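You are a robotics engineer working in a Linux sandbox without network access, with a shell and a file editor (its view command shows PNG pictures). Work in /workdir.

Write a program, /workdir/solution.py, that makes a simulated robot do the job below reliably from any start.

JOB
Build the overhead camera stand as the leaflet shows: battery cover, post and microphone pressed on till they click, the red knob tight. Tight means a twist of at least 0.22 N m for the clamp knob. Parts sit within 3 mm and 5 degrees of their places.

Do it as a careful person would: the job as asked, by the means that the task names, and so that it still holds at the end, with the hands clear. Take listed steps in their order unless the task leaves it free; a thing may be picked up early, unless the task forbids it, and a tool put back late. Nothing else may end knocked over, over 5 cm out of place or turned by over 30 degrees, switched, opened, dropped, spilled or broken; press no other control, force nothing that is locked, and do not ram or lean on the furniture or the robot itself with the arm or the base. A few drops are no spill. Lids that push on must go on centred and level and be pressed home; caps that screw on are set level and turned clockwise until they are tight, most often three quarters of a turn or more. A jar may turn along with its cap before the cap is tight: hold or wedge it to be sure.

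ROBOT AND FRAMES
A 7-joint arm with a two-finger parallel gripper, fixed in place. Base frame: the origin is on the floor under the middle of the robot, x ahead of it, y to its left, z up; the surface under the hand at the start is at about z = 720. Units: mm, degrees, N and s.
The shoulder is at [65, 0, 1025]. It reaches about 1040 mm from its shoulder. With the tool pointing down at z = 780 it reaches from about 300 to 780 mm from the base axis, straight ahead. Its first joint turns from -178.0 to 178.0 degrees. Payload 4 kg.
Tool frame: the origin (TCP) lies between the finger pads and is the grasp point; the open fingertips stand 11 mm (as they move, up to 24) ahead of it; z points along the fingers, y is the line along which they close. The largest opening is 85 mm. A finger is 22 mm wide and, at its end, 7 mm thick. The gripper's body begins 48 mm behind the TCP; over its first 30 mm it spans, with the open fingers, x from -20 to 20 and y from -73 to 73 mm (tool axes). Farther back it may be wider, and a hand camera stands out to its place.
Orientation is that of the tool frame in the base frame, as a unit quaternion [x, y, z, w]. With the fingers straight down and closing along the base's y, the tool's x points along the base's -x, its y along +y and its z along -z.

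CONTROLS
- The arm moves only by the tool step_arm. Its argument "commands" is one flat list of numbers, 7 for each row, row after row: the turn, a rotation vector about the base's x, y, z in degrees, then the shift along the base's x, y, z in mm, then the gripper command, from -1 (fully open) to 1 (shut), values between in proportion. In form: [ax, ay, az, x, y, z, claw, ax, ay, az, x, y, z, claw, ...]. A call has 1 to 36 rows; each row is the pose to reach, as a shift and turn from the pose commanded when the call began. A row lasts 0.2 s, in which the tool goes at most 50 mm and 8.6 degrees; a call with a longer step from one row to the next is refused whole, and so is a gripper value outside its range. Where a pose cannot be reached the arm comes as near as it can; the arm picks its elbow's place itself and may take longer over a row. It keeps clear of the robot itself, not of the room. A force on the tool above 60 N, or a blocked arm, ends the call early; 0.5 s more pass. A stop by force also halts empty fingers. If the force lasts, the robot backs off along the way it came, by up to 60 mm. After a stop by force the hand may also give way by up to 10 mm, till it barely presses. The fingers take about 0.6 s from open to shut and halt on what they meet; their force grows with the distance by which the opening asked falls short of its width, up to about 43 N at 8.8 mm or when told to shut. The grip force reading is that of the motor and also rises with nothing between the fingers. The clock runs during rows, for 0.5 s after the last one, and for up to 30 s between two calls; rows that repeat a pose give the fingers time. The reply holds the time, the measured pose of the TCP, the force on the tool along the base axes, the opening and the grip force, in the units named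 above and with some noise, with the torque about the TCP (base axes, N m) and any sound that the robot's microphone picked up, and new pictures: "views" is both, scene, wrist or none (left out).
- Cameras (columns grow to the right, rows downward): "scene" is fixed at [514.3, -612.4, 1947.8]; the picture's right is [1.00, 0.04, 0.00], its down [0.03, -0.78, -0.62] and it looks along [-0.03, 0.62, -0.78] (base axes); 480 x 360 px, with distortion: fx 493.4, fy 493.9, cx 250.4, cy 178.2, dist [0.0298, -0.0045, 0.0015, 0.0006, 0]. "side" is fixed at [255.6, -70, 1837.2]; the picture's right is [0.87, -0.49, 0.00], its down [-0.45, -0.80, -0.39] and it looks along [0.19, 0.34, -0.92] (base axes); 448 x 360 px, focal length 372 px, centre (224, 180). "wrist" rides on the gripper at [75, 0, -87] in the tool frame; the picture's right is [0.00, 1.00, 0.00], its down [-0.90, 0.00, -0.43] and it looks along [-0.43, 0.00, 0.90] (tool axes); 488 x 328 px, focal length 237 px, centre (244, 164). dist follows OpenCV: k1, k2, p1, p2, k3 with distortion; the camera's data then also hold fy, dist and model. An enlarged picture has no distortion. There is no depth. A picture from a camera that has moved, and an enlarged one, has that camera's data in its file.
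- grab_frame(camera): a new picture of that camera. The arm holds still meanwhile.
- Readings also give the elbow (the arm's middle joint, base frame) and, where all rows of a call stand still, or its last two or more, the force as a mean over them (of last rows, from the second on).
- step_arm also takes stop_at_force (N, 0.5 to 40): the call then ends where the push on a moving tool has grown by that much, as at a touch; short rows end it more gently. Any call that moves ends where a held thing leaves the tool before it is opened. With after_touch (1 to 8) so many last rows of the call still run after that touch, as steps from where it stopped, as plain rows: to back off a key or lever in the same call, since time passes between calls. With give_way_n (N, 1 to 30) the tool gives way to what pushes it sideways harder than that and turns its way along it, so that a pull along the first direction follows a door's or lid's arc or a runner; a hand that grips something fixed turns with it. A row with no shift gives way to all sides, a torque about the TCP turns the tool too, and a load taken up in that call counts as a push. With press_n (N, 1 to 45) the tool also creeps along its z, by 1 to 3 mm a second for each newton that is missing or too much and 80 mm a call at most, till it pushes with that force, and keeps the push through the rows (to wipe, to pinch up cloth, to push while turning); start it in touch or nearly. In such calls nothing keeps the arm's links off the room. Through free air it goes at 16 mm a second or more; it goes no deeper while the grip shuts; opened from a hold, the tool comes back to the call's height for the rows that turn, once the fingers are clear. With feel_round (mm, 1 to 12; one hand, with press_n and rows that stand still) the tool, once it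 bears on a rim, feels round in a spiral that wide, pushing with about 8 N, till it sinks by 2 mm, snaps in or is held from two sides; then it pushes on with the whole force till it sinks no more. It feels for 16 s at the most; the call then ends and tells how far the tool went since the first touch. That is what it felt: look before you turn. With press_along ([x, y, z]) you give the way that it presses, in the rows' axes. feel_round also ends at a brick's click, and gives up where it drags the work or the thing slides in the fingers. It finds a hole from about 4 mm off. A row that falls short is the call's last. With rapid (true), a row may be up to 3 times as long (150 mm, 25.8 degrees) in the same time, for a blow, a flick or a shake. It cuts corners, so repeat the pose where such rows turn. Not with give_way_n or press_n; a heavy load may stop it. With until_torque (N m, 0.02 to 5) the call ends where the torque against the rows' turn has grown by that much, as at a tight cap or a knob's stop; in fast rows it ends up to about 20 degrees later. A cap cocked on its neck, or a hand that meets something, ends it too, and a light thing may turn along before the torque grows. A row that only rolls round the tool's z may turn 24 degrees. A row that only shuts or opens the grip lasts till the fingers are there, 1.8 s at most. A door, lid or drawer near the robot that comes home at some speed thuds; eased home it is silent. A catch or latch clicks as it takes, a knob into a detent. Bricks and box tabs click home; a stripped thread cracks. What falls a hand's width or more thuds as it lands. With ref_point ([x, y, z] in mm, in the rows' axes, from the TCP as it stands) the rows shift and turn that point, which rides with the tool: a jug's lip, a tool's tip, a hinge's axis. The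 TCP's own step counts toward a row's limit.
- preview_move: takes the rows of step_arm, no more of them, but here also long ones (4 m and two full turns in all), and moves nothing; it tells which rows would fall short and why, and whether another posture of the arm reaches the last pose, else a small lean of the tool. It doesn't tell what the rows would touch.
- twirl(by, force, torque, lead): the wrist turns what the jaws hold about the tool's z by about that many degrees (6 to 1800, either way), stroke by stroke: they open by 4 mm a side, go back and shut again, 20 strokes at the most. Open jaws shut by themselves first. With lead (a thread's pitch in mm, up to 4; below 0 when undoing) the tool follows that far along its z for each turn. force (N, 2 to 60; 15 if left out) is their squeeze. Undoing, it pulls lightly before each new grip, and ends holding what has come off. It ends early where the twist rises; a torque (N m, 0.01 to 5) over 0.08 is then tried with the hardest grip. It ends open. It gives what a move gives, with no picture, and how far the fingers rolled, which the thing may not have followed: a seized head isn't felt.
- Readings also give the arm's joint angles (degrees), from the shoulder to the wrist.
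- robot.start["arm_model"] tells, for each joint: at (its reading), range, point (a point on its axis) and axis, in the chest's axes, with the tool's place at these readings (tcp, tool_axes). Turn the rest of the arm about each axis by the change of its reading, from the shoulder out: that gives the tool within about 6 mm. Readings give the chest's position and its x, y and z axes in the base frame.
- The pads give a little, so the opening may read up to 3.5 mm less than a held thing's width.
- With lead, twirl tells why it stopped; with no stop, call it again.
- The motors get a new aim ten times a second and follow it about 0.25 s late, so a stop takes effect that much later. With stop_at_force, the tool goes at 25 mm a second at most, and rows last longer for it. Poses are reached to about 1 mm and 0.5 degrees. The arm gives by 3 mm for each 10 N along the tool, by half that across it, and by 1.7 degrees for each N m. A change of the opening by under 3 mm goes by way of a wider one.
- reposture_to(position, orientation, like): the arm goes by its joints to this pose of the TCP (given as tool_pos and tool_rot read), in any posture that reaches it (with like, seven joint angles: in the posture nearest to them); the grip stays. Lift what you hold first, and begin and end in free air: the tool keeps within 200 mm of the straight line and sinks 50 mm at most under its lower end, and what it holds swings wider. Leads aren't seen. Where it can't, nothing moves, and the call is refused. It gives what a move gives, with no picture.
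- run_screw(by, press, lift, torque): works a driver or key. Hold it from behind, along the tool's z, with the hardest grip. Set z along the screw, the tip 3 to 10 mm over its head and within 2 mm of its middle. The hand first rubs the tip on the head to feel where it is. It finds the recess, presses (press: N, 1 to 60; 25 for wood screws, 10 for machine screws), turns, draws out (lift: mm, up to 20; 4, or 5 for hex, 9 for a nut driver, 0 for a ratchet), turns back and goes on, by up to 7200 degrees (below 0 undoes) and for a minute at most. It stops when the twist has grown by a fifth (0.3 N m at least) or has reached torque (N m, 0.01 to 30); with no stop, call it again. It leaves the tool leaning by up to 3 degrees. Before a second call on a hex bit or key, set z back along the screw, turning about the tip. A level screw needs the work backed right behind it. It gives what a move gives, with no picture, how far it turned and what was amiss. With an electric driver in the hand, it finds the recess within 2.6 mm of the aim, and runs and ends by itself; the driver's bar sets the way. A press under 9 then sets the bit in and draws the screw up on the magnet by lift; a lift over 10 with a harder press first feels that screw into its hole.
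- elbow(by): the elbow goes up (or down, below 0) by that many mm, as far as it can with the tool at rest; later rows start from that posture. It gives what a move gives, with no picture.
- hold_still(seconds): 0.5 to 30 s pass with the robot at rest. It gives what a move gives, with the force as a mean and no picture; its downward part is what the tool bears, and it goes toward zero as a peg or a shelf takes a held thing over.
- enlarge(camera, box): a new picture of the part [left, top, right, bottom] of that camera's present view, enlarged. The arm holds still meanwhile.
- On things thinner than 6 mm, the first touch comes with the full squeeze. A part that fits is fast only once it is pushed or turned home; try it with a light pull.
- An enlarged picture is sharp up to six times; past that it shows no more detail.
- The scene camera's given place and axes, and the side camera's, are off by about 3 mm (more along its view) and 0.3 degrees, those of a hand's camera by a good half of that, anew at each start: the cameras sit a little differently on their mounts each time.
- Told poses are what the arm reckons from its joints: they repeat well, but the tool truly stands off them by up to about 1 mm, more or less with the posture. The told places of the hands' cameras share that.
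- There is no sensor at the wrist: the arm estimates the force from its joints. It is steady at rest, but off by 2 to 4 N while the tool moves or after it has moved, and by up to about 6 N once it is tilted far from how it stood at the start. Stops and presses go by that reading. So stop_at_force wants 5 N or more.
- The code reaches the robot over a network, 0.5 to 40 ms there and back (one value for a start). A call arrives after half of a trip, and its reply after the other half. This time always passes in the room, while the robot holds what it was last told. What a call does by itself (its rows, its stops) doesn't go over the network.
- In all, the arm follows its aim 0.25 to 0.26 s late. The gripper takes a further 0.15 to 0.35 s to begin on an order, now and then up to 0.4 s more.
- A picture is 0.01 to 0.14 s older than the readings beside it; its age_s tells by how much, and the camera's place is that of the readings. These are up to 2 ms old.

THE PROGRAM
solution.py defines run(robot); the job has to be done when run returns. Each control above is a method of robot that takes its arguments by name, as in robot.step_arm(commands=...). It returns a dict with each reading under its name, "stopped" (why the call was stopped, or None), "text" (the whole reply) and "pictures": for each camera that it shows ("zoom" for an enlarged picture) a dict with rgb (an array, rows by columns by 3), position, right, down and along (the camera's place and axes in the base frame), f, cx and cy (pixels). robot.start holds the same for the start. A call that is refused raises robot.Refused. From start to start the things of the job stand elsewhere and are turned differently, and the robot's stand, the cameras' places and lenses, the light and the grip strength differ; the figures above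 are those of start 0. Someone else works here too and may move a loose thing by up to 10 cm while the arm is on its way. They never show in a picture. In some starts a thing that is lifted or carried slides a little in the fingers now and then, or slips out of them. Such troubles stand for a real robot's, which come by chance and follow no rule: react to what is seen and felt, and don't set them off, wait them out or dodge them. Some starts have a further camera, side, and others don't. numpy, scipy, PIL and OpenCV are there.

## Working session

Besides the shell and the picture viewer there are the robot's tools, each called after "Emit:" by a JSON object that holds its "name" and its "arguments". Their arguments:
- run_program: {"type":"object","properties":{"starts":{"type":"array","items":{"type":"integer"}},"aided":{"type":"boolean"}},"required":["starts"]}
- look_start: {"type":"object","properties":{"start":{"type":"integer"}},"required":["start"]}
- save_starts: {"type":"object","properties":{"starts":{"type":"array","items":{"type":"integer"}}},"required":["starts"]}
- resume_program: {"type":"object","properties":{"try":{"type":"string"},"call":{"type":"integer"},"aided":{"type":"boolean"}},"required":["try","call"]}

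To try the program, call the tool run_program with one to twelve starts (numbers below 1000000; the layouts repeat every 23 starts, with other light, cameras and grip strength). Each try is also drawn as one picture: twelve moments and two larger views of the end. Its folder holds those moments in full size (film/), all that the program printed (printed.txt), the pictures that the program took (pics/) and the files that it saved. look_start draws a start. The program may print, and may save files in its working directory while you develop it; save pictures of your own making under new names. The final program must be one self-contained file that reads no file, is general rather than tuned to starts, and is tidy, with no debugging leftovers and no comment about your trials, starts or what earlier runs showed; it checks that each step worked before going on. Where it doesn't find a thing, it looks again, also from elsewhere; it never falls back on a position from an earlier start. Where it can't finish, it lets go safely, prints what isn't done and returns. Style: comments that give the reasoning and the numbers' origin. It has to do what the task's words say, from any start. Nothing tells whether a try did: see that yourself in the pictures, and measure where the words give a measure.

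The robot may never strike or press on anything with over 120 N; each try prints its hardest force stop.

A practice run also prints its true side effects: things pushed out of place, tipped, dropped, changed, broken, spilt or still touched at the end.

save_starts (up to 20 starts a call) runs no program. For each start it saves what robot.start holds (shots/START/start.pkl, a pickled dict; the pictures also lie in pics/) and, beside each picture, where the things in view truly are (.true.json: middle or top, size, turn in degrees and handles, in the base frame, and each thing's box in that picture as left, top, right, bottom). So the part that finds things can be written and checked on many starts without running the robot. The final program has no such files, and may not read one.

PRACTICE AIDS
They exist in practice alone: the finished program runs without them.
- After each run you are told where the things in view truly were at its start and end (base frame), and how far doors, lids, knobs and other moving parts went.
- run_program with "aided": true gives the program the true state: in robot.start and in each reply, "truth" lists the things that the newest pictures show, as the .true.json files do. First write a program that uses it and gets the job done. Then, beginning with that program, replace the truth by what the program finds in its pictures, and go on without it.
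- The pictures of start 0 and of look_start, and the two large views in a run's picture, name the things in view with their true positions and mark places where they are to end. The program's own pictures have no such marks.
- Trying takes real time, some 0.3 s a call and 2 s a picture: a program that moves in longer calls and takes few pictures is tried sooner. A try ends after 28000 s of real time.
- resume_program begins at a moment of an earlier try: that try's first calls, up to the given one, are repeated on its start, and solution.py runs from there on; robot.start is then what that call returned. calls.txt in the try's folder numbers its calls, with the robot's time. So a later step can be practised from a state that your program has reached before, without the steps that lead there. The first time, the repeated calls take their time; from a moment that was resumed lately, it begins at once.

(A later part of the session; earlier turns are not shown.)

```bash
cd /workdir && cat build.py dev/trace.py dev/x3.py t12.py; cat dev/l.sh dev/s.sh dev/c.sh
```

```text
import glob,sys
src=''.join(open(f).read() for f in sorted(glob.glob('/workdir/src/[a-z]_*.py')))
open('/workdir/lib.py','w').write(src)
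if len(sys.argv)>1:
    extra=''.join(open(f).read() for f in sys.argv[1:] if f!='final')
    open('/workdir/solution.py','w').write(src.rstrip()+'\n'+('\n\n'+extra if extra else ''))
import pickle, time, traceback
np.set_printoptions(suppress=True)
NAME={'green battery':'battery','battery cover':'cover','stand post':'post','spacer sleeve':'sleeve','camera boom':'boom','wide washer':'washer','clamp knob':'knob','brass counterweight':'weight','spot lamp':'lamp','small camera':'camera','pencil microphone':'mic','foam windscreen':'foam','camera stand base':'base'}
class Tap:
    def __init__(s,robot):
        s.r=robot; s.start=robot.start; s.Refused=robot.Refused; s.f=open('log.txt','w'); s.n=0; s.shots=[]; s.last=robot.start; s.stack=[]; s.truth={}; s.states={}; s.b=None; s.fits=[]
    def log(s,*a):
        print(*a,file=s.f); s.f.flush()
    def __getattr__(s,name):
        def call(**kw):
            r=getattr(s.r,name)(**kw); s.n+=1
            k={a:b for a,b in kw.items() if a!='commands'}
            if 'tool_pos' in r:
                s.last=r
                extra={a:b for a,b in r.items() if a=='heard' or 'reach' in a}
                s.log('    .',s.n,name[:4],len(kw.get('commands',[]))//7,*k.values(),'t',r['t'],r['tool_pos'],'F',r['wrist_force'],'Mz',r['moment'][2],*(['yaw %.1f'%heading(Rotation.from_quat(r['tool_rot']).as_matrix()[:,0])] if 'tighten' in s.stack else []),'w',r['width'],r['finger_force'],'j',[int(j) for j in r['joint angles']],(r['stopped'] or '')[:60],extra or '')
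            for p in r.get('pictures',{}).values():
                q=dict(p,tag='/'.join(s.stack),n=s.n,cam=kw.get('camera'),tool_pos=s.last['tool_pos'],tool_R=Rotation.from_quat(s.last['tool_rot']).as_matrix(),width=s.last['width'],truth=r.get('truth'))
                q['png']=cv2.imencode('.png',q.pop('rgb'))[1]; s.shots.append(q); p['n']=s.n
            by={}
            for t in r.get('truth') or []:
                if t['name'] in NAME: by.setdefault(NAME[t['name']],[]).append(t)
            s.truth.update(by)
            return r
        return call
    def err(s,name,model,pose):
        ts=s.truth.get(name.split()[-1])
        if not ts or pose is None: return ''
        c=carry(pose,model.middle); t=min(ts,key=lambda t:np.linalg.norm(c-t['centre']))
        return 'ERR %s tilt %.1f/%s yaw %.1f/%s'%(np.round(c-t['centre'],1),angle(pose[:3,2],UP),t['tilt'],heading(pose[:3,0]),t['yaw'])
    def save(s): pickle.dump(dict(shots=s.shots,states=s.states,fits=s.fits),open('trace.pkl','wb'))
TAP=None
def short(x):
    if isinstance(x,Part): return x.name
    if isinstance(x,Step): return x.part.name
    if isinstance(x,Grip): return 'grip(pitch %.0f tcp %s open %s lift %s)'%(angle(x.tool[:3,2],-UP),np.round(x.tool[:3,3]),x.opening,None if x.lift is None else np.round(x.lift))
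    if isinstance(x,np.ndarray): return '%s/%.0f'%(np.round(x[:3,3],1),angle(x[:3,2],UP)) if x.shape==(4,4) else str(np.round(x)) if x.size<4 else ''
    if isinstance(x,tuple): return ' '.join(map(short,x))
    if isinstance(x,(float,np.floating)): return '%.2f'%x
    return '' if isinstance(x,list) else str(x)
def state():
    b=TAP.b; e=b.eyes; B=e.bench; a=b.arm
    return dict(board=B.board,base=B.base,leaflet=B.leaflet,poses={p.name:q for p,q in B.poses.items()},built=[p.name for p in B.built],mount=e.mount,error=e.mount_error,grey=e.grey,aim=a.aim,opening=a.opening,part=a.part and a.part.name,held=a.held)
def traced(cls,name,after=None):
    f=getattr(cls,name)
    def g(self,*a,**k):
        pad=' '*len(TAP.stack); t0=time.process_time()
        if TAP.b.bench: TAP.states[TAP.n,name]=state()
        if cls is Builder: TAP.log(pad+'>',name,short(a),'@',TAP.n)
        TAP.stack.append(name+(':'+short(a[0]) if a and isinstance(a[0],(Part,Step)) else ''))
        try: r=f(self,*a,**k)
        except Setback as e: TAP.log(pad+'!',name,'SETBACK',e); raise
        finally: TAP.stack.pop()
        TAP.log(pad+'<',name,short(a[:1]),'=',short(r),'cpu %.0f'%(time.process_time()-t0),after(self,a,r) if after else '')
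        return r
    setattr(cls,name,g)
def all_err(self,a,r):
    B=TAP.b.bench
    return ''.join('\n      %s %s'%(p.name,short(B.poses[p])+' '+TAP.err(p.name,p.model,B.poses[p]) if p in B.poses else 'MISSING') for p in PARTS.values() if p not in B.built)
MODELS={id(v):k.lower() for k,v in list(globals().items()) if isinstance(v,Model)}
_match=match
def match(model,pose,views,others=()):
    r=_match(model,pose,views,others); n=MODELS.get(id(model),'foam')
    TAP.fits.append((TAP.n,'/'.join(TAP.stack),n,pose,[v.n for v in views],r))
    if (TAP.stack or [''])[-1].split(':')[0] not in ('search','survey','look_round'): TAP.log('       match',n,'%.2f'%r,TAP.err(n,model,pose))
    return r
_vi=View.__init__
def vi(self,picture,*a): _vi(self,picture,*a); self.n=picture.get('n')
View.__init__=vi
_bi=Builder.__init__
def bi(self,robot): _bi(self,robot); TAP.b=self
Builder.__init__=bi
traced(Bench,'search',lambda s,a,r:TAP.err(a[0].name,a[0].model,r[1]))
traced(Eyes,'find_bench',lambda s,a,r:short((s.bench.board,s.bench.leaflet)))
traced(Eyes,'calibrate',lambda s,a,r:'mount %s %s'%(np.round(s.mount_error[:3,3],2),np.round(turn_between(np.eye(4),s.mount_error),2)))
traced(Eyes,'survey',lambda s,a,r:short((s.bench.board,s.bench.leaflet))+all_err(s,a,r)); traced(Eyes,'look_round'); traced(Eyes,'look_closely')
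traced(Eyes,'look_at_held',lambda s,a,r:'held %s %s'%(np.round(s.arm.held[:3,3],1),np.round(np.degrees(s.arm.held[:2,2]),1)))
for n in ('fitting_grip','righting','shoving'): traced(Planner,n)
def host_err(s,a,r):
    h=a[0].host
    return TAP.err(h.name,h.model,s.bench.poses[h]) if h else TAP.err('base',BASE,s.bench.base)
for n,f in list(vars(Builder).items()):
    if callable(f) and n not in ('__init__','settled','landing','missing','boom_line','hand_over','build','complete','secure','sits','release','undone','leave_knob'): traced(Builder,n,host_err if n=='take_aim' else None)
traced(Screwing,'open'); traced(Screwing,'tighten',lambda s,a,r:'%s turned %.0f'%(s.tight,s.turned)); traced(Eyes,'find_base',lambda s,a,r:TAP.err('base',BASE,s.bench.base)); traced(Eyes,'look_at_host')
_run=run
def run(robot):
    global TAP
    TAP=Tap(robot)
    try: _run(TAP)
    except Exception: TAP.log(traceback.format_exc()); print(traceback.format_exc()[-400:])
    finally: TAP.save()
import os
_m=re.search(r'(\d+)_start(\d+)',os.getcwd())
_seed=int(_m[2]) if _m else 99
_rng=np.random.default_rng(_seed+int(_m[1]) if _m else None)
_victims=set(_rng.choice(list(STEPS),3,replace=False)) if _seed>=46 else set()
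print('cwd',os.getcwd(),'practice drops',[str(v) for v in _victims])
_travel=travel
def travel(arm,planner,goal,opening=None):
    if arm.part and arm.part.name in _victims and TAP.stack[-1].startswith('take_aim'):
        _victims.discard(arm.part.name)
        rows=planner.route(arm.aim,goal,arm.width,arm.part,arm.held); k=max(1,int(len(rows)*_rng.uniform(.3,1.0)))
        arm.play(rows[:k]); part,arm.part=arm.part,None; o=arm.opening
        arm.grip(arm.width+8); arm.grip(o); arm.part=part; TAP.log('## injected drop',part.name); print('(practice drop)',end=' ')
        raise Dropped("it has slipped out of the fingers")
    return _travel(arm,planner,goal,opening)
from tr import *
import glob,collections
if sys.argv[1]=='lost':
    for rn,name,tag in (('031_start49','weight','recover:weight/look_round'),('031_start56','washer','recover:washer/look_round')):
        R=Run(rn); ns=R.ns(tag)[:2]; b=R.bench(ns[0]); P=PARTS[name]; b.poses.pop(P,None); b.last_seen[P]=np.zeros(3); t0=time.time()
        s,p=b.search(P,[R.view(n) for n in ns]); print(rn,ns,s,p is not None and (carry(p,P.model.middle),angle(p[:3,2],UP)),time.time()-t0)
        b.poses[P]=p
        from t9 import solve
        print(solve(b,P,R.state(ns[0])['aim']))
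    R=Run('031_start57'); ns=[n for n in R.ns('look_closely:boom')][-2:]; b=R.bench(ns[0]); P=PARTS['boom']
    s,p=b.refined(P,b.poses[P],[R.view(n) for n in ns]); print(s,angle(p[:3,2],UP))
    b.poses[P]=p; g,t=Planner(b,P).righting(P); print(g and angle(g.tool[:3,2],-UP),t)
else:
    D=collections.defaultdict(list)
    for rn in sorted(r[5:] for r in glob.glob(sys.argv[1])):
        R=Run(rn)
        for (n,name),st in list(R.states.items()):
            if name!='inspect': continue
            ns=[m for m in R.shots if m>n][:2]; part=R.shots[ns[0]]['tag'].split(':')[-1]; step=STEPS[part]; b=R.bench(n,name); model=step.part.model
            views=[R.view(m) for m in ns]; seat=b.seat(step)
            if model in (BOOM,WASHER): seat=seat@shift(z=1.5 if model is BOOM else 2.5)@turn(y=5)
            o=b.things(step.part); pose=fit(model,seat,views,(1,1.5,1,.7,.7,.7),3+model.radius/15,o,seat); sc=match(model,pose,views,o); fs,free=b.refined(step.part,seat,views)
            D[part].append((np.linalg.norm((pose-seat)[:2,3]),(pose-seat)[2,3],sc,fs/sc))
    for k,v in D.items(): print(k,len(v),'lat,z,score,ratio min',np.min(v,0),'max',np.max(v,0))
#!/bin/bash
# usage: l.sh run from to  (call numbers) ; compact log
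awk -v a=$2 -v b=$3 '/^    \. /{n=$2} n>=a&&n<=b' /workdir/runs/$1/log.txt | sed -e 's/, /,/g; s/  */ /g; s/\[ /[/g; s/ \]/]/g; s/stopped in row/STOP/; s/the force on the tool changed by.*as/force/; s/out of reach,approached as far as the arm can/OOR/' | cut -c1-${4:-230}
#!/bin/bash
# usage: s.sh run part [maxlines] : story of one part without the moves
awk -v p="> do $2" 'index($0,"> do ")==1{on=index($0,p)==1} on' /workdir/runs/$1/log.txt | awk '!/^    \. / || /stopped|heard|reach/' | grep -v "^ *< \(pick\|release\|fetch\|let_go\|set_down\|do\)\|^ *> \(fetch\|release\|let_go\)\|! \(fetch\|do\)${M:-\|match}" | sed 's/ j \[[^]]*\]//; s/, /,/g; s/  */ /g; s/ Mz [-0-9.]*//; s/\[ /[/g; s/ cpu [0-9]//; s/= None//; s/out of reach,approached as far as the arm can/OOR/' | cut -c1-150 | head -${3:-60}
#!/bin/bash
# compact filter
sed 's/ j \[[^]]*\]//; s/, /,/g; s/  */ /g; s/\[ /[/g; s/ cpu [0-9]*//; s/= None//; s/out of reach,approached as far as the arm can/OOR/; s/stopped in row/STOP/; s/the force on the tool changed.*/force/; s/ step / /' | cut -c1-${1:-140}
```

```bash
cd /workdir && cat src/e_arm.py src/g_eyes.py; cat tr.py
```

```text
# --------------------------------------------------------------------- arm

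SHOULDER = np.array([65.0, 0.0, 1025.0])
UPPER_ARM, FOREARM, WRIST_TO_TOOL = 421.0, 314.0, 309.5  # between the joints of arm_model
FULL_OPENING = 85
PADS = shift(z=12)  # in the tool frame: about where they bear on a part
DOWNWARD = turn(x=180)  # the tool pointing down, with its camera toward +x


def posture(tool):
    """With the elbow up: the distance from shoulder to wrist, the elbow's height, the wrist's
    bend (joint 6; below zero if bent upward) and its roll (joint 7; zero with the camera on the far side)."""
    out = tool[:3, 3] - WRIST_TO_TOOL * tool[:3, 2] - SHOULDER
    stretch = np.linalg.norm(out)
    rise = np.degrees(np.arcsin(out[2] / stretch))

    def corner(near, far):
        return np.degrees(np.arccos(np.clip((near ** 2 + stretch ** 2 - far ** 2) / (2 * near * stretch), -1, 1)))

    elbow = SHOULDER[2] + UPPER_ARM * np.sin(np.radians(rise + corner(UPPER_ARM, FOREARM)))
    forearm, _, above = (turn(z=heading(out)) @ turn(y=corner(FOREARM, UPPER_ARM) - rise))[:3, :3].T @ tool[:3, :3]
    # With a straight wrist, joints 5 and 7 can trade their turns; a little bias settles that.
    return stretch, elbow, angle(forearm, UP) * -np.sign(above[2]), heading(forearm + 0.25 * above)


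def in_reach(tool, spare=1.0):
    """Inside the joints' ranges (735 mm stretched out, 117 and 175 degrees) and off the robot's own
    column, with a wrist that needn't flip. A goal keeps something to spare, to give the way there some play."""
    stretch, _, bend, roll = posture(tool)
    column = min(np.hypot(*(tool[:2, 3] - back * tool[:2, 2] - SHOULDER[:2])) for back in (0, WRIST_TO_TOOL))
    return (255 + 15 * spare < stretch < 730 - 8 * spare and -12 + 10 * spare < bend < 115 - 6 * spare
            and abs(roll) < 170 - (22 if bend > 25 else 60) * spare and column > 170 + 30 * spare)


def straight(a, b, shares):
    """Poses on the straight way from a to b."""
    rotation, translation = turn_between(a, b), (b - a)[:3, 3]
    return [nudged(a, a[:3, 3], share * rotation, share * translation) for share in shares]


def swung(a, b, shares):
    """Poses on an arc round the shoulder from a to b. The hand rolls the way
    round that doesn't pass the end of the last joint."""
    ends = []
    for pose in (a, b):
        bearing = heading(pose[:3, 3] - SHOULDER)
        local = turn(z=-bearing) @ shift(*-SHOULDER) @ pose
        lean, roll = swing(-UP, local[:3, 2]), posture(pose)[3]
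        yaw = roll + wrapped(heading((turn(*-lean) @ local)[:3, 0]) - roll)
        ends.append(np.r_[bearing, local[:3, 3], lean, yaw])
    mixes = [ends[0] + share * (ends[1] - ends[0]) for share in shares]
    return [shift(*SHOULDER) @ turn(z=m[0]) @ shift(*m[1:4]) @ turn(*m[4:7]) @ turn(z=m[7]) @ DOWNWARD for m in mixes]


def effort(a, b, stride=45.0):
    """Roughly the rows that it takes from a to b. The tool may turn 8.6 degrees in a row; if the
    last joint has to turn faster than that, the arm helps it by swinging its elbow far aside."""
    turning = max(abs(posture(a)[3] - posture(b)[3]), np.linalg.norm(turn_between(a, b)))
    return max(np.linalg.norm((b - a)[:3, 3]) / stride, turning / 8)


def stepped(a, b, stride, way=straight):
    """The way from a to b in equal rows of at most `stride` mm."""
    rough = way(a, b, np.linspace(0, 1, 7))
    count = int(6 * max(effort(p, q, stride) for p, q in zip(rough, rough[1:]))) + 1
    return way(a, b, np.arange(1, count + 1) / count)


class Arm:
    """Moves the robot and keeps its newest readings."""

    def __init__(self, robot):
        self.robot, self.reading = robot, robot.start
        self.aim = self.pose  # rows count from the pose last commanded, not from the one reached
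        self.opening = FULL_OPENING
        self.clicked = self.popped = False  # the last sound of a catch was a click; one has let go
        self.part, self.held = None, None  # what the fingers hold, and its pose in the tool frame

    @property
    def pose(self):
        pose = shift(*self.reading["tool_pos"])
        pose[:3, :3] = Rotation.from_quat(self.reading["tool_rot"]).as_matrix()
        return pose

    @property
    def width(self):
        return int(np.clip(round(self.reading["width"]), 0, FULL_OPENING))

    def play(self, poses, **options):
        """One row for each pose. Gives why it was stopped, or None."""
        claw = 1 - 2 * self.opening / FULL_OPENING
        alarms = 0
        while poses:
            some, width = poses[:36], self.width
            rows = [[*turn_between(self.aim, p), *(p - self.aim)[:3, 3], claw] for p in some]
            self.reading = self.robot.step_arm(commands=np.round(rows, 4).ravel().tolist(), **options)
            for sound in re.findall("snap|pop", str(self.reading.get("heard"))):
                self.clicked, self.popped = sound == "snap", self.popped or sound == "pop"
            stop = self.reading["stopped"] or next((key for key in self.reading if "out of reach" in key), None)
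            if not stop:
                self.aim, poses = some[-1], poses[36:]
                continue
            self.aim, alarms = self.pose, alarms + 1
            row = re.search(r"row (\d+): the held thing left", stop)
            # After a stop the fingers may ease off for a moment; no force then tells nothing.
            slack = self.width <= width + 1 and self.reading["finger_force"] < 0.5
            if row and self.part and (slack or self.width < width - 4):
                raise Dropped("it has slipped out of the fingers")
            if not row or alarms > 8:
                return stop
            # It is still there: a hold as light as the foam's sets off that stop by itself.
            poses = stepped(self.aim, poses[int(row[1]) - 1], 20) + poses[int(row[1]):]
        return None

    def go(self, pose, stride=20.0, **options):
        return self.play(stepped(self.aim, pose, stride), **options)

    def trim(self):
        """In free air: makes the next move take out what the last one missed. The miss
        (up to 1 mm) depends on the direction, so this helps if the move goes on the same way."""
        self.aim = self.pose

    def roll(self, by):
        """Turns about the tool's z: clockwise from above, when that points down."""
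        count = int(abs(by) / 9) + 1
        self.play([self.aim @ turn(z=by * k / count) for k in range(1, count + 1)])

    def raise_elbow(self):
        """The arm lets its elbow drift aside; the reach is reckoned for an elbow that is up."""
        if self.reading["elbow"][2] < posture(self.aim)[1] - 20:
            self.reading = self.robot.elbow(by=200)
            self.trim()

    def untangle(self):
        """High up and in free air: goes by the joints into the plain posture, pointing down."""
        bearing = heading(self.aim[:3, 3] - SHOULDER)
        upright = Rotation.from_matrix((turn(z=bearing) @ DOWNWARD)[:3, :3])
        self.reading = self.robot.reposture_to(position=self.aim[:3, 3].tolist(), orientation=upright.as_quat().tolist(),
                                               like=[bearing, 20, 0, 90, 0, 70, 0])
        self.trim()

    def grip(self, opening):
        self.opening = min(opening, FULL_OPENING)
        # The fingers may start 0.75 s late; a stop meanwhile leaves them halfway.
        if self.play([self.aim] * 2):
            self.play([self.aim] * 2)


# ----------------------------------------------------------------- looking

YAWS = range(-140, 141, 20)  # of the hand, for a look


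def travel(arm, planner, goal, opening=None):
    """Takes the hand through free air to the goal, changing its opening on the way."""
    def arrives(pose):
        stop = arm.play(planner.route(arm.aim, pose, widest, arm.part, arm.held))
        if stop and "out of reach" not in stop:
            raise Setback(stop)
        arm.raise_elbow()
        return np.linalg.norm((arm.pose - pose)[:3, 3]) < 4 and np.linalg.norm(turn_between(arm.pose, pose)) < 2

    arm.opening = arm.opening if opening is None else opening
    widest = max(arm.width, arm.opening)
    if not (arrives(goal) or arrives(goal)):
        arrives(overhead(goal))
        arm.untangle()
        if not arrives(goal):
            raise Setback("the arm falls short")


def overhead(pose):
    """A resting pose in that direction, with room to swing: 400 mm up, at half the arm's reach."""
    return shift(*SHOULDER[:2], BOARD_TOP + 400) @ turn(z=heading(pose[:3, 3] - SHOULDER)) @ shift(380) @ DOWNWARD


class Eyes:
    """Takes pictures with the hand camera and keeps the bench up to date."""

    def __init__(self, robot, arm):
        self.robot, self.arm = robot, arm
        self.lens = robot.grab_frame(camera="wrist")["pictures"]["wrist"]
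        self.mount = inverse(arm.pose) @ camera_pose(self.lens)
        self.mount_error = np.eye(4)
        self.grey = self.bench = None

    def picture(self, points, margin):
        """An enlarged view of the points, with that many millimetres round them."""
        lens, tool = self.lens, self.arm.pose
        size = np.array(lens["rgb"].shape[1::-1])
        seen = carry(inverse(tool @ self.mount), points)
        scale = lens["f"] / np.maximum(seen[:, 2:], 30)
        low, high = ((seen[:, :2] - margin) * scale).min(0), ((seen[:, :2] + margin) * scale).max(0)
        half = np.clip(((high - low) / size).max(), 1 / 6, 1) * size / 2  # sharp up to six times
        middle = np.clip((low + high) / 2 + (lens["cx"], lens["cy"]), half, size - half)
        box = np.clip(np.r_[middle - half, middle + half], 0, np.r_[size, size]).tolist()
        picture = self.robot.enlarge(camera="wrist", box=box)["pictures"]["zoom"]
        view = View(picture, camera_pose(picture) @ self.mount_error, [(fingers(self.arm.width), tool)])
        view.grey = view.grey if self.grey is None else self.grey
        return view

    def look(self, points, margin, distance, count, yaws=YAWS, along=(0, 0, 0)):
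        """Views of the points from up to `count` sides."""
        planner, views = Planner(self.bench), []
        for _ in range(count):
            tool = planner.viewpoint(self.arm.aim, self.arm.width, self.mount[:3, 3], points, distance, views, yaws, along)
            if tool is not None:
                travel(self.arm, planner, tool)
                views.append(self.picture(points, margin))
        return views

    def find_bench(self):
        """Finds board and leaflet with the fixed cameras; if the arm hides them, it is swung aside."""
        arm, views = self.arm, []
        cameras = [name for name in self.robot.start["pictures"] if name != "wrist"]
        # Higher than anything on the table, and with the last joint in the middle of its range.
        arm.play(straight(arm.aim, shift(z=max(BOARD_TOP + 320 - arm.aim[2, 3], 0)) @ arm.aim, np.linspace(0, 1, 8)))
        arm.roll(arm.reading["joint angles"][6])
        arm.raise_elbow()
        for aside in (0, -35, 70):
            arm.play(stepped(arm.aim, nudged(arm.aim, SHOULDER, aside * UP), 45, swung))
            for name in cameras:
                height, width = self.robot.start["pictures"][name]["rgb"].shape[:2]
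                picture = self.robot.enlarge(camera=name, box=[0, 0, width, height])["pictures"]["zoom"]
                views.insert(cameras.index(name), View(picture, camera_pose(picture)))
            board = find_workplace(views)
            leaflet = None if board is None else find_leaflet(views, board)
            if leaflet is not None:
                self.bench = Bench(board, leaflet)
                return
        raise Setback("the board and the leaflet are nowhere to be seen")

    def calibrate(self):
        """The hand camera sits up to 3 mm and 0.3 degrees off its told place. Seen with
        the hand turned four ways, the base only stays put for the right correction."""
        bench = self.bench
        corners = carry(bench.base, oblong(130, 80, 12))
        views = [view for yaw in (-130, -45, 45, 130) for view in self.look(corners, 25, 360, 1, [yaw])]
        if len(views) < 2:
            raise Setback("the base is out of the hand's reach")
        base = fit(BASE, bench.base, views, (0.01, 0.01, 2, 10, 10, 0.1), 25)
        told = views[0].pose
        for reach in (8, 3):
            base = fit(BASE, base, views, (0.05, 0.05, 1, 4, 4, 0.5), reach, mount_spread=np.repeat((0.15, 1.5), 3))
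        if match(BASE, base, views) < GONE:
            raise Setback("the base isn't where the fixed cameras show it")
        self.mount_error = inverse(told) @ views[0].pose
        bench.base, bench.board = base, shift(*base[:3, 3]) @ turn(z=heading(base[:3, 0])) @ inverse(BASE_ON_BOARD)

    def find_base(self):
        """Looks where the base stands now, as it too is loose."""
        bench = self.bench
        views = self.look(carry(bench.base, oblong(130, 80, 12)), 100, 450, 2)
        offsets = grid((-132, 132), (-132, 132), 6).reshape(-1, 3)
        _, rough = max((scan(BASE, bench.base @ turn(z=yaw), offsets, views, 3) for yaw in range(-46, 47, 2)), key=lambda t: t[0])
        found = []
        for pose in (bench.base, rough):
            bench.move_base(pose)
            pose = fit(BASE, pose, views, (0.01, 0.01, 1.5, 5, 5, 0.1), 8, bench.things(BASE))
            found.append((match(BASE, pose, views, bench.things(BASE)), pose))
        bench.move_base(max(found, key=lambda t: t[0])[1])

    def survey(self, yaws=YAWS):
        """Looks over the board and the table round it, high enough to pass over any part."""
        bench, views = self.bench, []
        stations = [(x, -70) for x in range(-490, 491, 140)] + [(x, 140) for x in range(490, -491, -140)]
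        areas = [carry(bench.board, circle(150, 0, x, y)[::6]) for x, y in stations]
        first = np.argmin([np.linalg.norm(area.mean(0) - self.arm.aim[:3, 3]) for area in areas])
        for area in areas[first:] + areas[:first]:
            views += self.look(area, 0, 420, 1, yaws)
        self.grey = bench.grey(views)
        for view in views:
            view.grey = self.grey
        bench.board = fit(BOARD, bench.board, views, (0.01, 0.01, 0.3, 2, 2, 0.1), 5, bench.things(BOARD))
        bench.leaflet = fit(LEAFLET, bench.leaflet, views, (0.01, 0.01, 1.5, 8, 8, 0.1), 15)
        for part in bench.review(views):
            self.look_closely(part)

    def look_round(self, spot):
        """Looks from two sides at all within 15 cm of the spot: as far as a thing is moved, and its own size."""
        area = circle(150, self.bench.board[2, 3], *spot[:2])[::6]
        for part in self.bench.review(self.look(area, 0, 400, 2)):
            self.look_closely(part)

    def look_closely(self, part):
        """Measures a loose part in close views. Says whether it was there."""
        bench, model = self.bench, part.model
        for _ in range(3):
            expected = bench.middle(part)
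            pose = bench.poses[part]
            lying = abs(pose[2, 2]) < 0.9  # then it takes a look at its ends to tell which is which
            views = self.look(carry(pose, model.skin.dots[::7]), 20, 250 + model.radius / 2, 2 + lying,
                              along=pose[:3, 2] * lying)
            score, pose = bench.refined(part, pose, views)
            if score < SURE:
                score, pose = max((score, pose), bench.search(part, views), key=lambda t: t[0])
            if score < GONE:
                break
            if score > FOUND:
                bench.poses[part] = pose
                # A part that was far off may be cut off in these views.
                if np.linalg.norm(bench.middle(part) - expected) < 12:
                    return True
        bench.lose(part)
        return False

    def locate(self, part):
        """Finds a part: where it was last seen, else near there, else anywhere on the table."""
        bench = self.bench

        def found():
            return part in bench.poses and self.look_closely(part)

        if found():
            return
        if part in bench.last_seen:
            self.look_round(bench.last_seen[part])
            if found():
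                return
        # With the hand turned to either side, the camera sees past things and glare shifts.
        for yaws in ((60, 90), (-60, -90)):
            self.survey(yaws)
            if found():
                return
        raise Setback("it is nowhere to be seen")

    def look_at_host(self, host, mouth):
        """Updates the pose of what the held part goes on (None: the base), above all near these points."""
        arm, bench = self.arm, self.bench
        views = [self.picture(mouth, 30), self.picture(mouth, 120)]
        others = bench.things(host or BASE) + [(arm.part.model, arm.pose @ arm.held)]
        there = shift(*mouth.mean(0))
        if not host:
            pose = fit(BASE, bench.base, views, (0.02, 0.02, 0.5, 1.5, 1.5, 0.2), 4, others)
        elif STEPS[host.name].clicks:
            # Its catch holds it true to the base. Farther off than 2 mm, the edges
            # of the parts that are slid over it would pass for its own.
            seat = bench.seat(STEPS[host.name])
            pose = fit(host.model, seat, views, (0.1, 0.1, 1, 0.7, 0.7, 0.2), 2, others, there)
        else:
            pose = fit(host.model, bench.poses[host], views, (0.3, 0.3, 0.5, 1, 1, 0.2), 4, others, there)
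        if match(host.model if host else BASE, pose, views, others) < FOUND:
            raise Setback("its place isn't where it was")
        if host:
            bench.poses[host] = pose
        else:
            bench.move_base(pose)

    def look_at_held(self):
        """Updates the held part's pose, which changes if it slides. Raises if it is gone."""
        arm = self.arm
        model, tool, others = arm.part.model, arm.pose, self.bench.things()
        if model is FOAM:
            model = squashed(FOAM, arm.reading["width"] + 0.4)  # the pads give that much
        before = tool @ arm.held
        views = [self.picture(carry(before, model.corners), 14)]
        # The pads square and centre it; it can only slide along them and swivel between them.
        pads = tool @ PADS
        pose = fit(model, before, views, (0.3, 1, 0.3, 0.5, 0.3, 0.5), 2.5, others, pads)
        score = match(model, pose, views, others)
        # The farther a pose is from the one expected, the better it has to match.
        guesses = [(before, 1.15)]
        if score < SURE:
            slides = grid((-21, 21), (-21, 30), 3).reshape(-1, 3)[:, [0, 2, 1]] @ tool[:3, :3].T
            swivels = [nudged(before, pads[:3, 3], swivel * tool[:3, 1]) for swivel in range(-48, 49, 4)]
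            guesses.append((max((scan(model, p, slides, views, 1.6) for p in swivels), key=lambda t: t[0])[1], 1.3))
        for guess, handicap in guesses:
            slid = fit(model, guess, views, (0.3, 4, 0.3, 2, 0.3, 3), 6, others, pads)
            slid_score = match(model, slid, views, others)
            if slid_score > handicap * score:
                pose, score = slid, slid_score
        if score < GONE and arm.reading["finger_force"] > 10 and arm.width > 10:
            raise Setback("it can't be made out in the fingers")
        if score < GONE:
            raise Dropped("it is no longer between the fingers")
        arm.held = inverse(tool) @ pose


from lib import *
import pickle,sys,time
from mont import mont
from data import draw
np.set_printoptions(suppress=True,precision=2,linewidth=150)
MOD={k.lower():v for k,v in list(globals().items()) if isinstance(v,Model)}
def LF(l): return l if l[2,2]<.6 else l@turn(x=90)
class Run:
    def __init__(s,name):
        d=pickle.load(open(f'/workdir/runs/{name}/trace.pkl','rb')); s.shots={c['n']:c for c in d['shots']}; s.states=d['states']; s.fits=d['fits']
    def state(s,n,name=None):
        ks=[k for k in s.states if k[0]<=n and name in (None,k[1])]
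        return s.states[ks[-1]]
    def bench(s,n,name=None):
        st=s.state(n,name); b=Bench(st['board'],LF(st['leaflet'])); b.base=st['base']; b.poses={PARTS[k]:v for k,v in st['poses'].items()}; b.built=[PARTS[k] for k in st['built']]; return b
    def tool(s,n):
        c=s.shots[n]; T=shift(*c['tool_pos']); T[:3,:3]=c['tool_R']; return T
    def view(s,n,err=None):
        c=dict(s.shots[n]); c['rgb']=cv2.imdecode(c['png'],1); st=s.state(10**9)
        if c['cam']!='wrist': return View(c,camera_pose(c))
        v=View(c,camera_pose(c)@(st['error'] if err is None else err),[(fingers(min(85,round(c['width']))),s.tool(n))]); v.n=n
        if st['grey'] is not None: v.grey=st['grey']
        return v
    def ns(s,tag): return [n for n,c in s.shots.items() if tag in c['tag']]
    def best(s,n):
        f=[f for f in s.fits if n in f[4]]
        by={}
        for x in f:
            if x[2] not in by or x[5]>by[x[2]][5]: by[x[2]]=x
        return list(by.values())
    def show(s,n,overlay=True,scale=1):
        b=s.best(n); im=draw(s.view(n),[(MOD[x[2]],x[3]) for x in b] if overlay else [],scale)
        cv2.putText(im,'%d %s %s'%(n,s.shots[n]['tag'].split('/')[-1],' '.join('%.2f'%x[5] for x in b)),(3,12),0,.45,(0,0,255),1); return im
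if __name__=='__main__':
    ims=[]
    for a in sys.argv[1:]:
        if 'start' in a: R=Run(a)
        elif a.lstrip('-').isdigit(): ims.append(R.show(abs(int(a)),a[0]!='-'))
        else: ims+=[R.show(n) for n in R.ns(a)]
    mont(ims[:12],'tmp/v.png',3 if len(ims)!=4 else 2)
```

```bash
cd /workdir && cat src/f_plan.py
```

```text
# ---------------------------------------------------------- grips and ways

NARROW = 3.0  # the least room left beside a thing: twice the error of a fitted pose and a move together
WIDE = 18.0  # the same on a fast way, where the arm lags and cuts corners


class Grip:
    """A way to hold a part. The pads close across it at a height on its axis, with
    the tips `depth` past that point; the hand is turned by `spin` about the part's
    z and comes in `pitch` degrees off it. With an `x`, it takes the handle there instead."""

    def __init__(self, part, spin, pitch, height, depth, x=0):
        self.width = part.handles[x] if x else part.widths[-1 if spin % 180 else 0]
        self.tool = (shift(x, 0, height) @ turn(z=spin) @ turn(y=pitch)
                     @ shift(z=fingertips(self.width) - depth) @ DOWNWARD)
        self.standoff = depth + (22 if pitch == 0 and height == part.top else 50)
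        self.opening = self.lift = None  # set once the surroundings are checked


class Planner:
    """Chooses grips, viewpoints and ways among the things on the bench as they stand now.
    `spare` scales the margins: a grip is chosen with the full ones, so that it
    still works with smaller ones once the part sits a little otherwise in the hand."""

    def __init__(self, bench, without=None, spare=1.0):
        self.bench, self.things, self.spare = bench, bench.things(without), spare
        # The heights of table, board and base are known well, so the fingertips may come within 1 mm.
        sunk = shift(z=1 - NARROW)
        self.obstacles = Bulk([(model, sunk @ pose if model in (TABLE, BOARD, BASE) else pose)
                               for model, pose in self.things + [(TABLE, bench.board)]])

    def room(self, tool, opening, part=None, held=None):
        room = self.obstacles.gap(hand(opening).skin, tool)
        return min(room, self.obstacles.gap(part.model.skin, tool @ held)) if part else room

    def clear(self, a, b, opening):
        """Can the empty hand go straight from a to b?"""
        count = int(np.linalg.norm((b - a)[:3, 3]) / 12) + 2
        return (in_reach(a, self.spare) and in_reach(b, self.spare)
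                and all(self.room(pose, opening) >= self.spare * NARROW for pose in straight(a, b, np.linspace(0, 1, count))))

    def snagged(self, tool):
        return any(effort(tool, snag, 4) < 3 for snag in self.bench.snags)

    def route(self, start, goal, opening, part=None, held=None, margin=WIDE):
        """Rows from start to goal: direct, else over the lowest free height, from which a slip does
        least harm. Where no way has the full margin, a narrower one is taken, and more slowly."""
        def raised(pose, height):
            pose = shift(z=max(height - pose[2, 3], 0)) @ pose
            while posture(pose)[0] > 724:
                pose = shift(*5 * unit(SHOULDER[:2] - pose[:2, 3] + WRIST_TO_TOOL * pose[:2, 2])) @ pose
            return pose

        def free(pose):
            # Next to its ends the way can't be wider than it is there.
            needed = min(room - 1 + 0.2 * (np.linalg.norm((pose - end)[:2, 3]) + np.linalg.norm(turn_between(pose, end)))
                         for end, room in ends)
            return in_reach(pose, 0) and self.room(pose, opening, part, held) >= min(needed, margin)

        def open_way(a, b):
            return all(free(pose) for pose in stepped(a, b, 15, swung))

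        def emerged(pose):
            # From under an overhang the hand first backs off: along its fingers, or level.
            ways = [-pose[:3, 2], *circle(1, 0)[::4]]
            backed = (shift(*far * way) @ pose for far in range(0, 240, 40) for way in ways[:1 + far])
            return next((p for p in backed if open_way(p, raised(p, BOARD_TOP + 260)) and open_way(pose, p)), pose)

        ends = [(end, min(self.room(end, opening, part, held), NARROW + 1)) for end in (start, goal)]
        near, far = emerged(start), emerged(goal)
        heights = np.arange(min(start[2, 3], goal[2, 3]) + 30, 1250, 30)
        for corners in [[start, goal]] + [[start, near, raised(near, h), raised(far, h), far, goal] for h in heights]:
            legs = [(a, b) for a, b in zip(corners, corners[1:]) if not np.allclose(a, b)] or [(start, goal)]
            if all(open_way(a, b) for a, b in legs):
                # Each corner is asked for twice, so that the lagging arm gets there before it turns off.
                return [pose for a, b in legs for pose in stepped(a, b, margin * (2 if part else 2.5), swung) + [b]]
        if margin > NARROW:
            return self.route(start, goal, opening, part, held, NARROW)
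        raise Setback("there is no free way for the hand")

    def viewpoint(self, start, opening, eye, points, distance, earlier, yaws, along):
        """A tool pose from which the hand camera (at `eye` in the tool frame) sees the
        points, from another side than the earlier views, and if it can along that line."""
        target = (points.min(0) + points.max(0)) / 2
        half_angle = np.degrees(np.arctan(np.linalg.norm(points - target, axis=1).max() / distance))
        # From 9 degrees outside the tool's z to 32 degrees inside, the picture is free of the fingers.
        sight = turn(y=-np.clip(30 - half_angle, 11, 22))[:3, 2]
        outward, options = turn(z=heading(target - SHOULDER)), []
        for lean, yaw, tip, farther in itertools.product((0, 15, 30, 45), yaws, (0, 10), (1, 1.3)):
            tool = outward @ turn(y=-lean) @ turn(z=yaw) @ turn(y=tip) @ DOWNWARD
            tool[:3, 3] = target - tool[:3, :3] @ (eye + farther * distance * sight)
            if in_reach(tool) and posture(tool)[2] > 20:
                ray = tool[:3, :3] @ sight
                apart = min([angle(ray, target - v.eye) for v in earlier] + [45])
                # Seen from straight above, brass and copper only mirror the lamps.
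                slant = min(angle(ray, -UP), 28)
                worth = apart / 40 + slant / 80 + 4 * min(abs(ray @ along), 0.6)
                options.append((effort(start, tool) / 40 + lean / 100 + farther - worth, tool))
        best, screens = (np.inf, None), Bulk(self.things)
        for cost, tool in sorted(options, key=lambda o: o[0]):
            if cost < best[0] and self.room(tool, opening) >= WIDE:
                hidden = screens.hides(points + 3 * UP, carry(tool, eye)).any(0).mean()
                best = min(best, (cost + 2 * hidden, tool), key=lambda o: o[0])
        return best[1]

    def can_pick(self, part, pose, grip):
        """Is there room for the grip? If so, sets how wide to open for it and which way to lift."""
        tool = pose @ grip.tool
        eased = shift(z=2) @ tool  # as they shut, the fingertips may bear lightly on the bench
        if not in_reach(tool, self.spare) or self.room(eased, grip.width) < self.spare * NARROW:
            return False
        if self.snagged(tool):
            return False
        openings = (min(grip.width + play, FULL_OPENING) for play in (24, 14, 4 + int(4 * self.spare)))
        grip.opening = next((o for o in openings if self.clear(tool, tool @ shift(z=-grip.standoff), o)), None)
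        if grip.opening is None:
            return False

        def part_room(lift):
            return self.obstacles.gap(part.model.skin, shift(*lift) @ pose)

        # Out of a cup or off a pin only straight up will do; from under an overhang, only aslant.
        now = part_room(np.zeros(3))
        if now < -2:
            lifts = [height * UP for height in range(35, 180, 20) if part_room(height * UP) > 8][:1]
        else:
            lifts = [35 * UP, 70 * UP] + [carry(turn(z=yaw), (far, 0, 15)) for far in (40, 90) for yaw in range(0, 360, 45)]
            lifts = (lift for lift in lifts
                     if part_room(lift) > 5 * self.spare and all(part_room(k * lift / 6) > now - 1 for k in range(1, 6)))
        grip.lift = next((lift for lift in lifts if self.clear(eased, shift(*lift) @ tool, grip.width)), None)
        return grip.lift is not None

    def can_fit(self, step, home, width):
        """Has the hand room to take the part home, to open by 6 mm a side, and to leave?"""
        return self.clear(shift(z=4) @ home, shift(z=max(step.entries[0], step.part.depth) + 26) @ home, width + 12)

    def fitting_spin(self, step, seat, held, width):
        """Which of its look-alike turns the part is best fitted in, or None if the hand has no room."""
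        options = []
        for spin in step.part.spins():
            home = seat @ turn(z=spin) @ inverse(held)
            room = min(self.room(shift(z=4) @ home, width + 12), 10)
            options.append((abs(posture(home)[3] - step.roll) / 60 - room, spin, home))
        return next((spin for _, spin, home in sorted(options, key=lambda o: o[0]) if self.can_fit(step, home, width)), None)

    def from_above(self, tips, opening, leeway):
        """A tool pose that points down with the fingertips at the origin of `tips`.
        To find room, it may turn from those axes by `leeway` degrees."""
        options = []
        for spin in range(0, 360, 15):
            tool, askew = tips @ shift(z=fingertips(opening)) @ turn(z=spin) @ DOWNWARD, abs(wrapped(spin, 180))
            room = min(self.room(shift(z=up) @ tool, opening) for up in (5, 25, 50))
            if askew <= leeway and in_reach(tool, self.spare) and room > self.spare * NARROW:
                options.append((askew / 10 + abs(posture(tool)[3]) / 60 - min(room, 15), tool))
        if not options:
            raise Setback("the hand has no room over it")
        return min(options, key=lambda o: o[0])[1]

    def fitting_grip(self, step, seat):
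        """A grip from the part's top with which it can be both picked up and fitted, or None."""
        part, options = step.part, []
        pose = self.bench.poses[part]
        for spin, share in itertools.product(sorted({*part.spins(), 180}), (1, 0.75, 0.45)):
            grip = Grip(part, spin, 0, part.top, share * part.depth)
            tool = pose @ grip.tool
            if angle(tool[:3, 2], -UP) < 65 and in_reach(tool):
                room = min(self.room(shift(z=12) @ tool, grip.width + 24), 12)
                options.append((abs(posture(tool)[3]) / 40 - room - 40 * share, grip))
        return next((grip for _, grip in sorted(options, key=lambda o: o[0]) if self.can_pick(part, pose, grip)
                     and self.fitting_spin(step, seat, inverse(grip.tool), grip.width) is not None), None)

    def free_spots(self, part, near):
        """Some flat spots with room all round, where an upright hand can take the part again."""
        bench = self.bench
        radius = np.hypot(*part.model.size[:2]) / 2
        spots = carry(bench.board, grid((-500, 500), (-120, 120), 20).reshape(-1, 3))
        spots[:, 2] = bench.level(spots)
        flat = np.ptp(bench.level(spots[:, None] + circle(min(radius, 35) + 15, 0)), axis=1) < 1
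        dots = np.vstack([carry(pose, model.skin.dots[model.skin.owners >= (model is BOARD)]) for model, pose in self.things]
                         + [snag[:3, 3] for snag in bench.snags])
        room = cKDTree(dots[:, :2]).query(spots[:, :2])[0] - min(radius, 35)
        # The table's edges aren't known, so the board is preferred.
        cost = np.linalg.norm(spots - near, axis=1) + 6 * np.maximum(70 - room, 0) + 120 * (spots[:, 2] < bench.board[2, 3] - 6)
        chosen = []
        for spot in spots[np.argsort(cost)][(flat & (room > 15))[np.argsort(cost)]]:
            if 300 < np.hypot(*(spot - SHOULDER)[:2]) < 640 and all(np.linalg.norm(spot - c) > 60 for c in chosen):
                chosen.append(spot)
        return chosen[:10]

    def placing(self, part, held, width, tilt, spots, start):
        """The tool pose that sets the held part on one of the spots, tilted
        by that much about the line between the pads. None if there is none."""
        model, axis = part.model, unit(held[1, :3] * (1, 1, 0))
        attitudes = []
        for sign in (1, -1) if tilt else (1,):
            pose = turn(*sign * tilt * axis) @ shift(*-model.middle)
            tool = shift(z=-carry(pose, model.corners)[:, 2].min()) @ pose @ inverse(held)
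            lowest = carry(tool, hand(width).skin.dots)[:, 2].min()
            if model is WASHER and -12 < lowest < 2:  # the fingertips stand past it, so they get there first
                tool, lowest = shift(z=2 - lowest) @ tool, 2
            if angle(tool[:3, 2], -UP) < 80 - 8 * self.spare and lowest > 1 + (self.spare - 1) * NARROW:
                attitudes.append(tool)
        for spot in spots if attitudes else ():
            tools = [shift(*spot) @ turn(z=yaw) @ tool for tool in attitudes for yaw in range(0, 360, 15)]
            # The hand leans most freely sideways, so a part that is to be stood up later should lie that way.
            outward = unit((spot - SHOULDER) * (1, 1, 0))
            tools = [tool for tool in tools if in_reach(tool, self.spare)]
            tools.sort(key=lambda t: effort(start, t) + max(40 - posture(t)[2], 0) + 60 * abs((t @ held)[:3, 2] @ outward)
                       + 100 * (not in_reach(t)))
            for tool in tools:
                if (self.obstacles.gap(model.skin, shift(z=7) @ tool @ held) > 5 + self.spare * NARROW
                        and self.clear(tool, shift(z=30) @ tool, width)
                        and self.clear(tool, tool @ shift(z=-60), min(width + 16, FULL_OPENING))):
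                    return tool
        return None

    def righting(self, part):
        """A grip, and a tilt at which to set the part down with it: upright if one
        move can do that, else halfway, so that a second move can."""
        model, pose = part.model, self.bench.poses[part]
        spots = self.free_spots(part, self.bench.middle(part))
        # From these tilts, knob, lamp and boom tip the right way up; the others lie still on their sides.
        tilts = {WASHER: (0,), KNOB: (0, 75), LAMP: (0, 75), BOOM: (0, 55, 70)}.get(model, (0, 90))
        spins = range(0, 360, 180 // len(part.widths)) if part.sides else part.spins()
        heights = np.linspace(*part.waist, int(np.ptp(part.waist) / 12) + 2)
        options = []
        for spin, pitch in itertools.product(spins, range(-150, 151, 10)):
            tool = pose @ Grip(part, spin, pitch, heights.mean(), 10).tool
            slant = angle(tool[:3, 2], -UP)
            for tilt in tilts if slant < 72 and in_reach(tool, 0) else ():
                # Small leans at both ends, level pads, and a deep hold near the middle are safest.
                cost = (slant / 45) ** 2 + ((abs(pitch) - tilt) / 45) ** 2 + 5 * abs(tool[2, 1]) + tilt / 4
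                holds = itertools.product(heights, (20, 14, 10, 7, 4, 2), (0, *part.handles))
                options += [(cost + abs(height - heights.mean()) / 40 + 8 / depth + abs(x) / 100, tilt,
                             spin, pitch, height, depth, x) for height, depth, x in holds if abs(abs(pitch) - tilt) < 72]
        for _, tilt, *shape in sorted(options):
            grip = Grip(part, *shape)
            if shape[-1] and model.bulk.gap(hand(grip.width - 4).skin, grip.tool @ shift(z=-4)) > 0:
                continue  # the pads would miss that handle
            if (model.bulk.gap(hand(grip.width + 8).skin, grip.tool) > 2 and self.can_pick(part, pose, grip)
                    and self.placing(part, inverse(grip.tool), grip.width, tilt, spots, pose @ grip.tool) is not None):
                return grip, tilt
        return None, None

    def pushers(self, part, ahead):
        """Tool poses, the upright ones first, with the shut fingertips just behind the part as seen that way."""
        pose, middle = self.bench.poses[part], self.bench.middle(part)
        itself, corners = Bulk([(part.model, pose)]), carry(pose, part.model.corners)
        line = middle - np.arange(0, 130, 2)[:, None] * ahead
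        line[:, 2] = corners[:, 2].min() + min(np.ptp(corners[:, 2]) / 2, 9)
        behind = line[np.flatnonzero(itself.distances(line).min(0) < 9).max(initial=0)]
        # As low as can be, so as not to tip it; 14 mm clears the edge of the board or the base.
        heights = [corners[:, 2].min() + up for up in (1.5, 14) if up < 0.8 * np.ptp(corners[:, 2])]
        heights = [z for z in heights if self.obstacles.distances(np.array([[*behind[:2], z + 6]])).min() > 6]
        leans = [(0, 0), *itertools.product((20, 40, 60), range(0, 360, 30))]
        for (lean, bearing), spin, z in itertools.product(leans, range(0, 360, 45), heights):
            hang = turn(z=bearing) @ turn(y=lean) @ turn(z=heading(ahead) + spin - bearing) @ DOWNWARD
            tips = carry(hang, oblong(11, 7.5, fingertips(0)))
            nearest = shift(*(behind - tips.mean(0))[:2], z - tips[:, 2].min()) @ hang
            if in_reach(nearest, self.spare) and self.room(nearest, 0) > 0:
                tools = (shift(*-back * ahead) @ nearest for back in (2, 6, 10, 14))
                tool = next((t for t in tools if all(itself.gap(hand(0).skin, t @ shift(z=-d)) > 2 for d in (0, 20))), None)
                if (tool is not None and itself.gap(hand(0).skin, shift(*12 * ahead) @ tool) < 0
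                        and not self.snagged(tool) and self.clear(tool, tool @ shift(z=-60), 0)):
                    yield tool

    def shoving(self, part):
        """A tool pose, and a way to push the part from there to where the hand has more room."""
        bench, model = self.bench, part.model
        pose, middle = bench.poses[part], bench.middle(part)
        waist, upright = carry(pose, np.mean(part.waist) * UP), abs(pose[2, 2]) > 0.9
        floor = carry(pose, model.corners)[:, 2].min()
        column = np.array([[*waist[:2], floor + up] for up in range(8, 200, 20)])
        # It glances off what it merely grazes, so its way is tried with 3 mm less all round.
        slim = np.diag([*np.maximum(1 - 6 / model.size, 0.1), 1])
        slim = pose @ shift(*model.middle) @ slim @ shift(*-model.middle)

        def openness(way):
            # The hand widens by half its height, up to 50 mm; behind the base it can't lean either.
            apart = self.obstacles.distances(column + way, self.obstacles.tops > floor + 5).min(0)
            behind = carry(inverse(bench.board), waist + way)[1] - 120
            return min((apart - np.minimum((column[:, 2] - floor) / 2, 50)).min(), 45) - max(behind, 0) / 6

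        options, before = [], openness(0)
        for yaw, far in itertools.product(range(0, 360, 15), (25, 50, 80, 120, 170)):
            way = carry(turn(z=heading(bench.board[:3, 0]) + yaw), (far, 0, 0))
            x, y, _ = carry(inverse(bench.board), middle + way)
            shares = np.linspace(1, 0, far // 10, endpoint=False)
            # Parts are laid out within these bounds, so there is table there.
            if (abs(x) < 520 and -120 < y < 230 and (openness(way) > before + 5 or far > 50)
                    and all(self.obstacles.gap(model.skin, shift(*share * way) @ slim) > 0 for share in shares)):
                rolls = 0 if part.sides or upright else np.linalg.norm(np.cross(pose[:3, 2], unit(way)))
                falls = np.ptp(bench.level(np.array([middle, middle + way + 15 * unit(way)])))
                options.append((far / 10 + 25 * rolls + falls * (1 + 2 * upright) - openness(way), yaw, way))
        options.sort(key=lambda o: o[0])
        for yaw in dict.fromkeys(option[1] for option in options):
            ways = [option[2] for option in options if option[1] == yaw]
            for tool in self.pushers(part, unit(ways[0])):
                for way in ways:
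                    end = shift(*way) @ tool
                    if self.clear(end, tool, 0) and self.clear(end, end @ shift(z=-60), 0):
                        return tool, way
        return None, None
```

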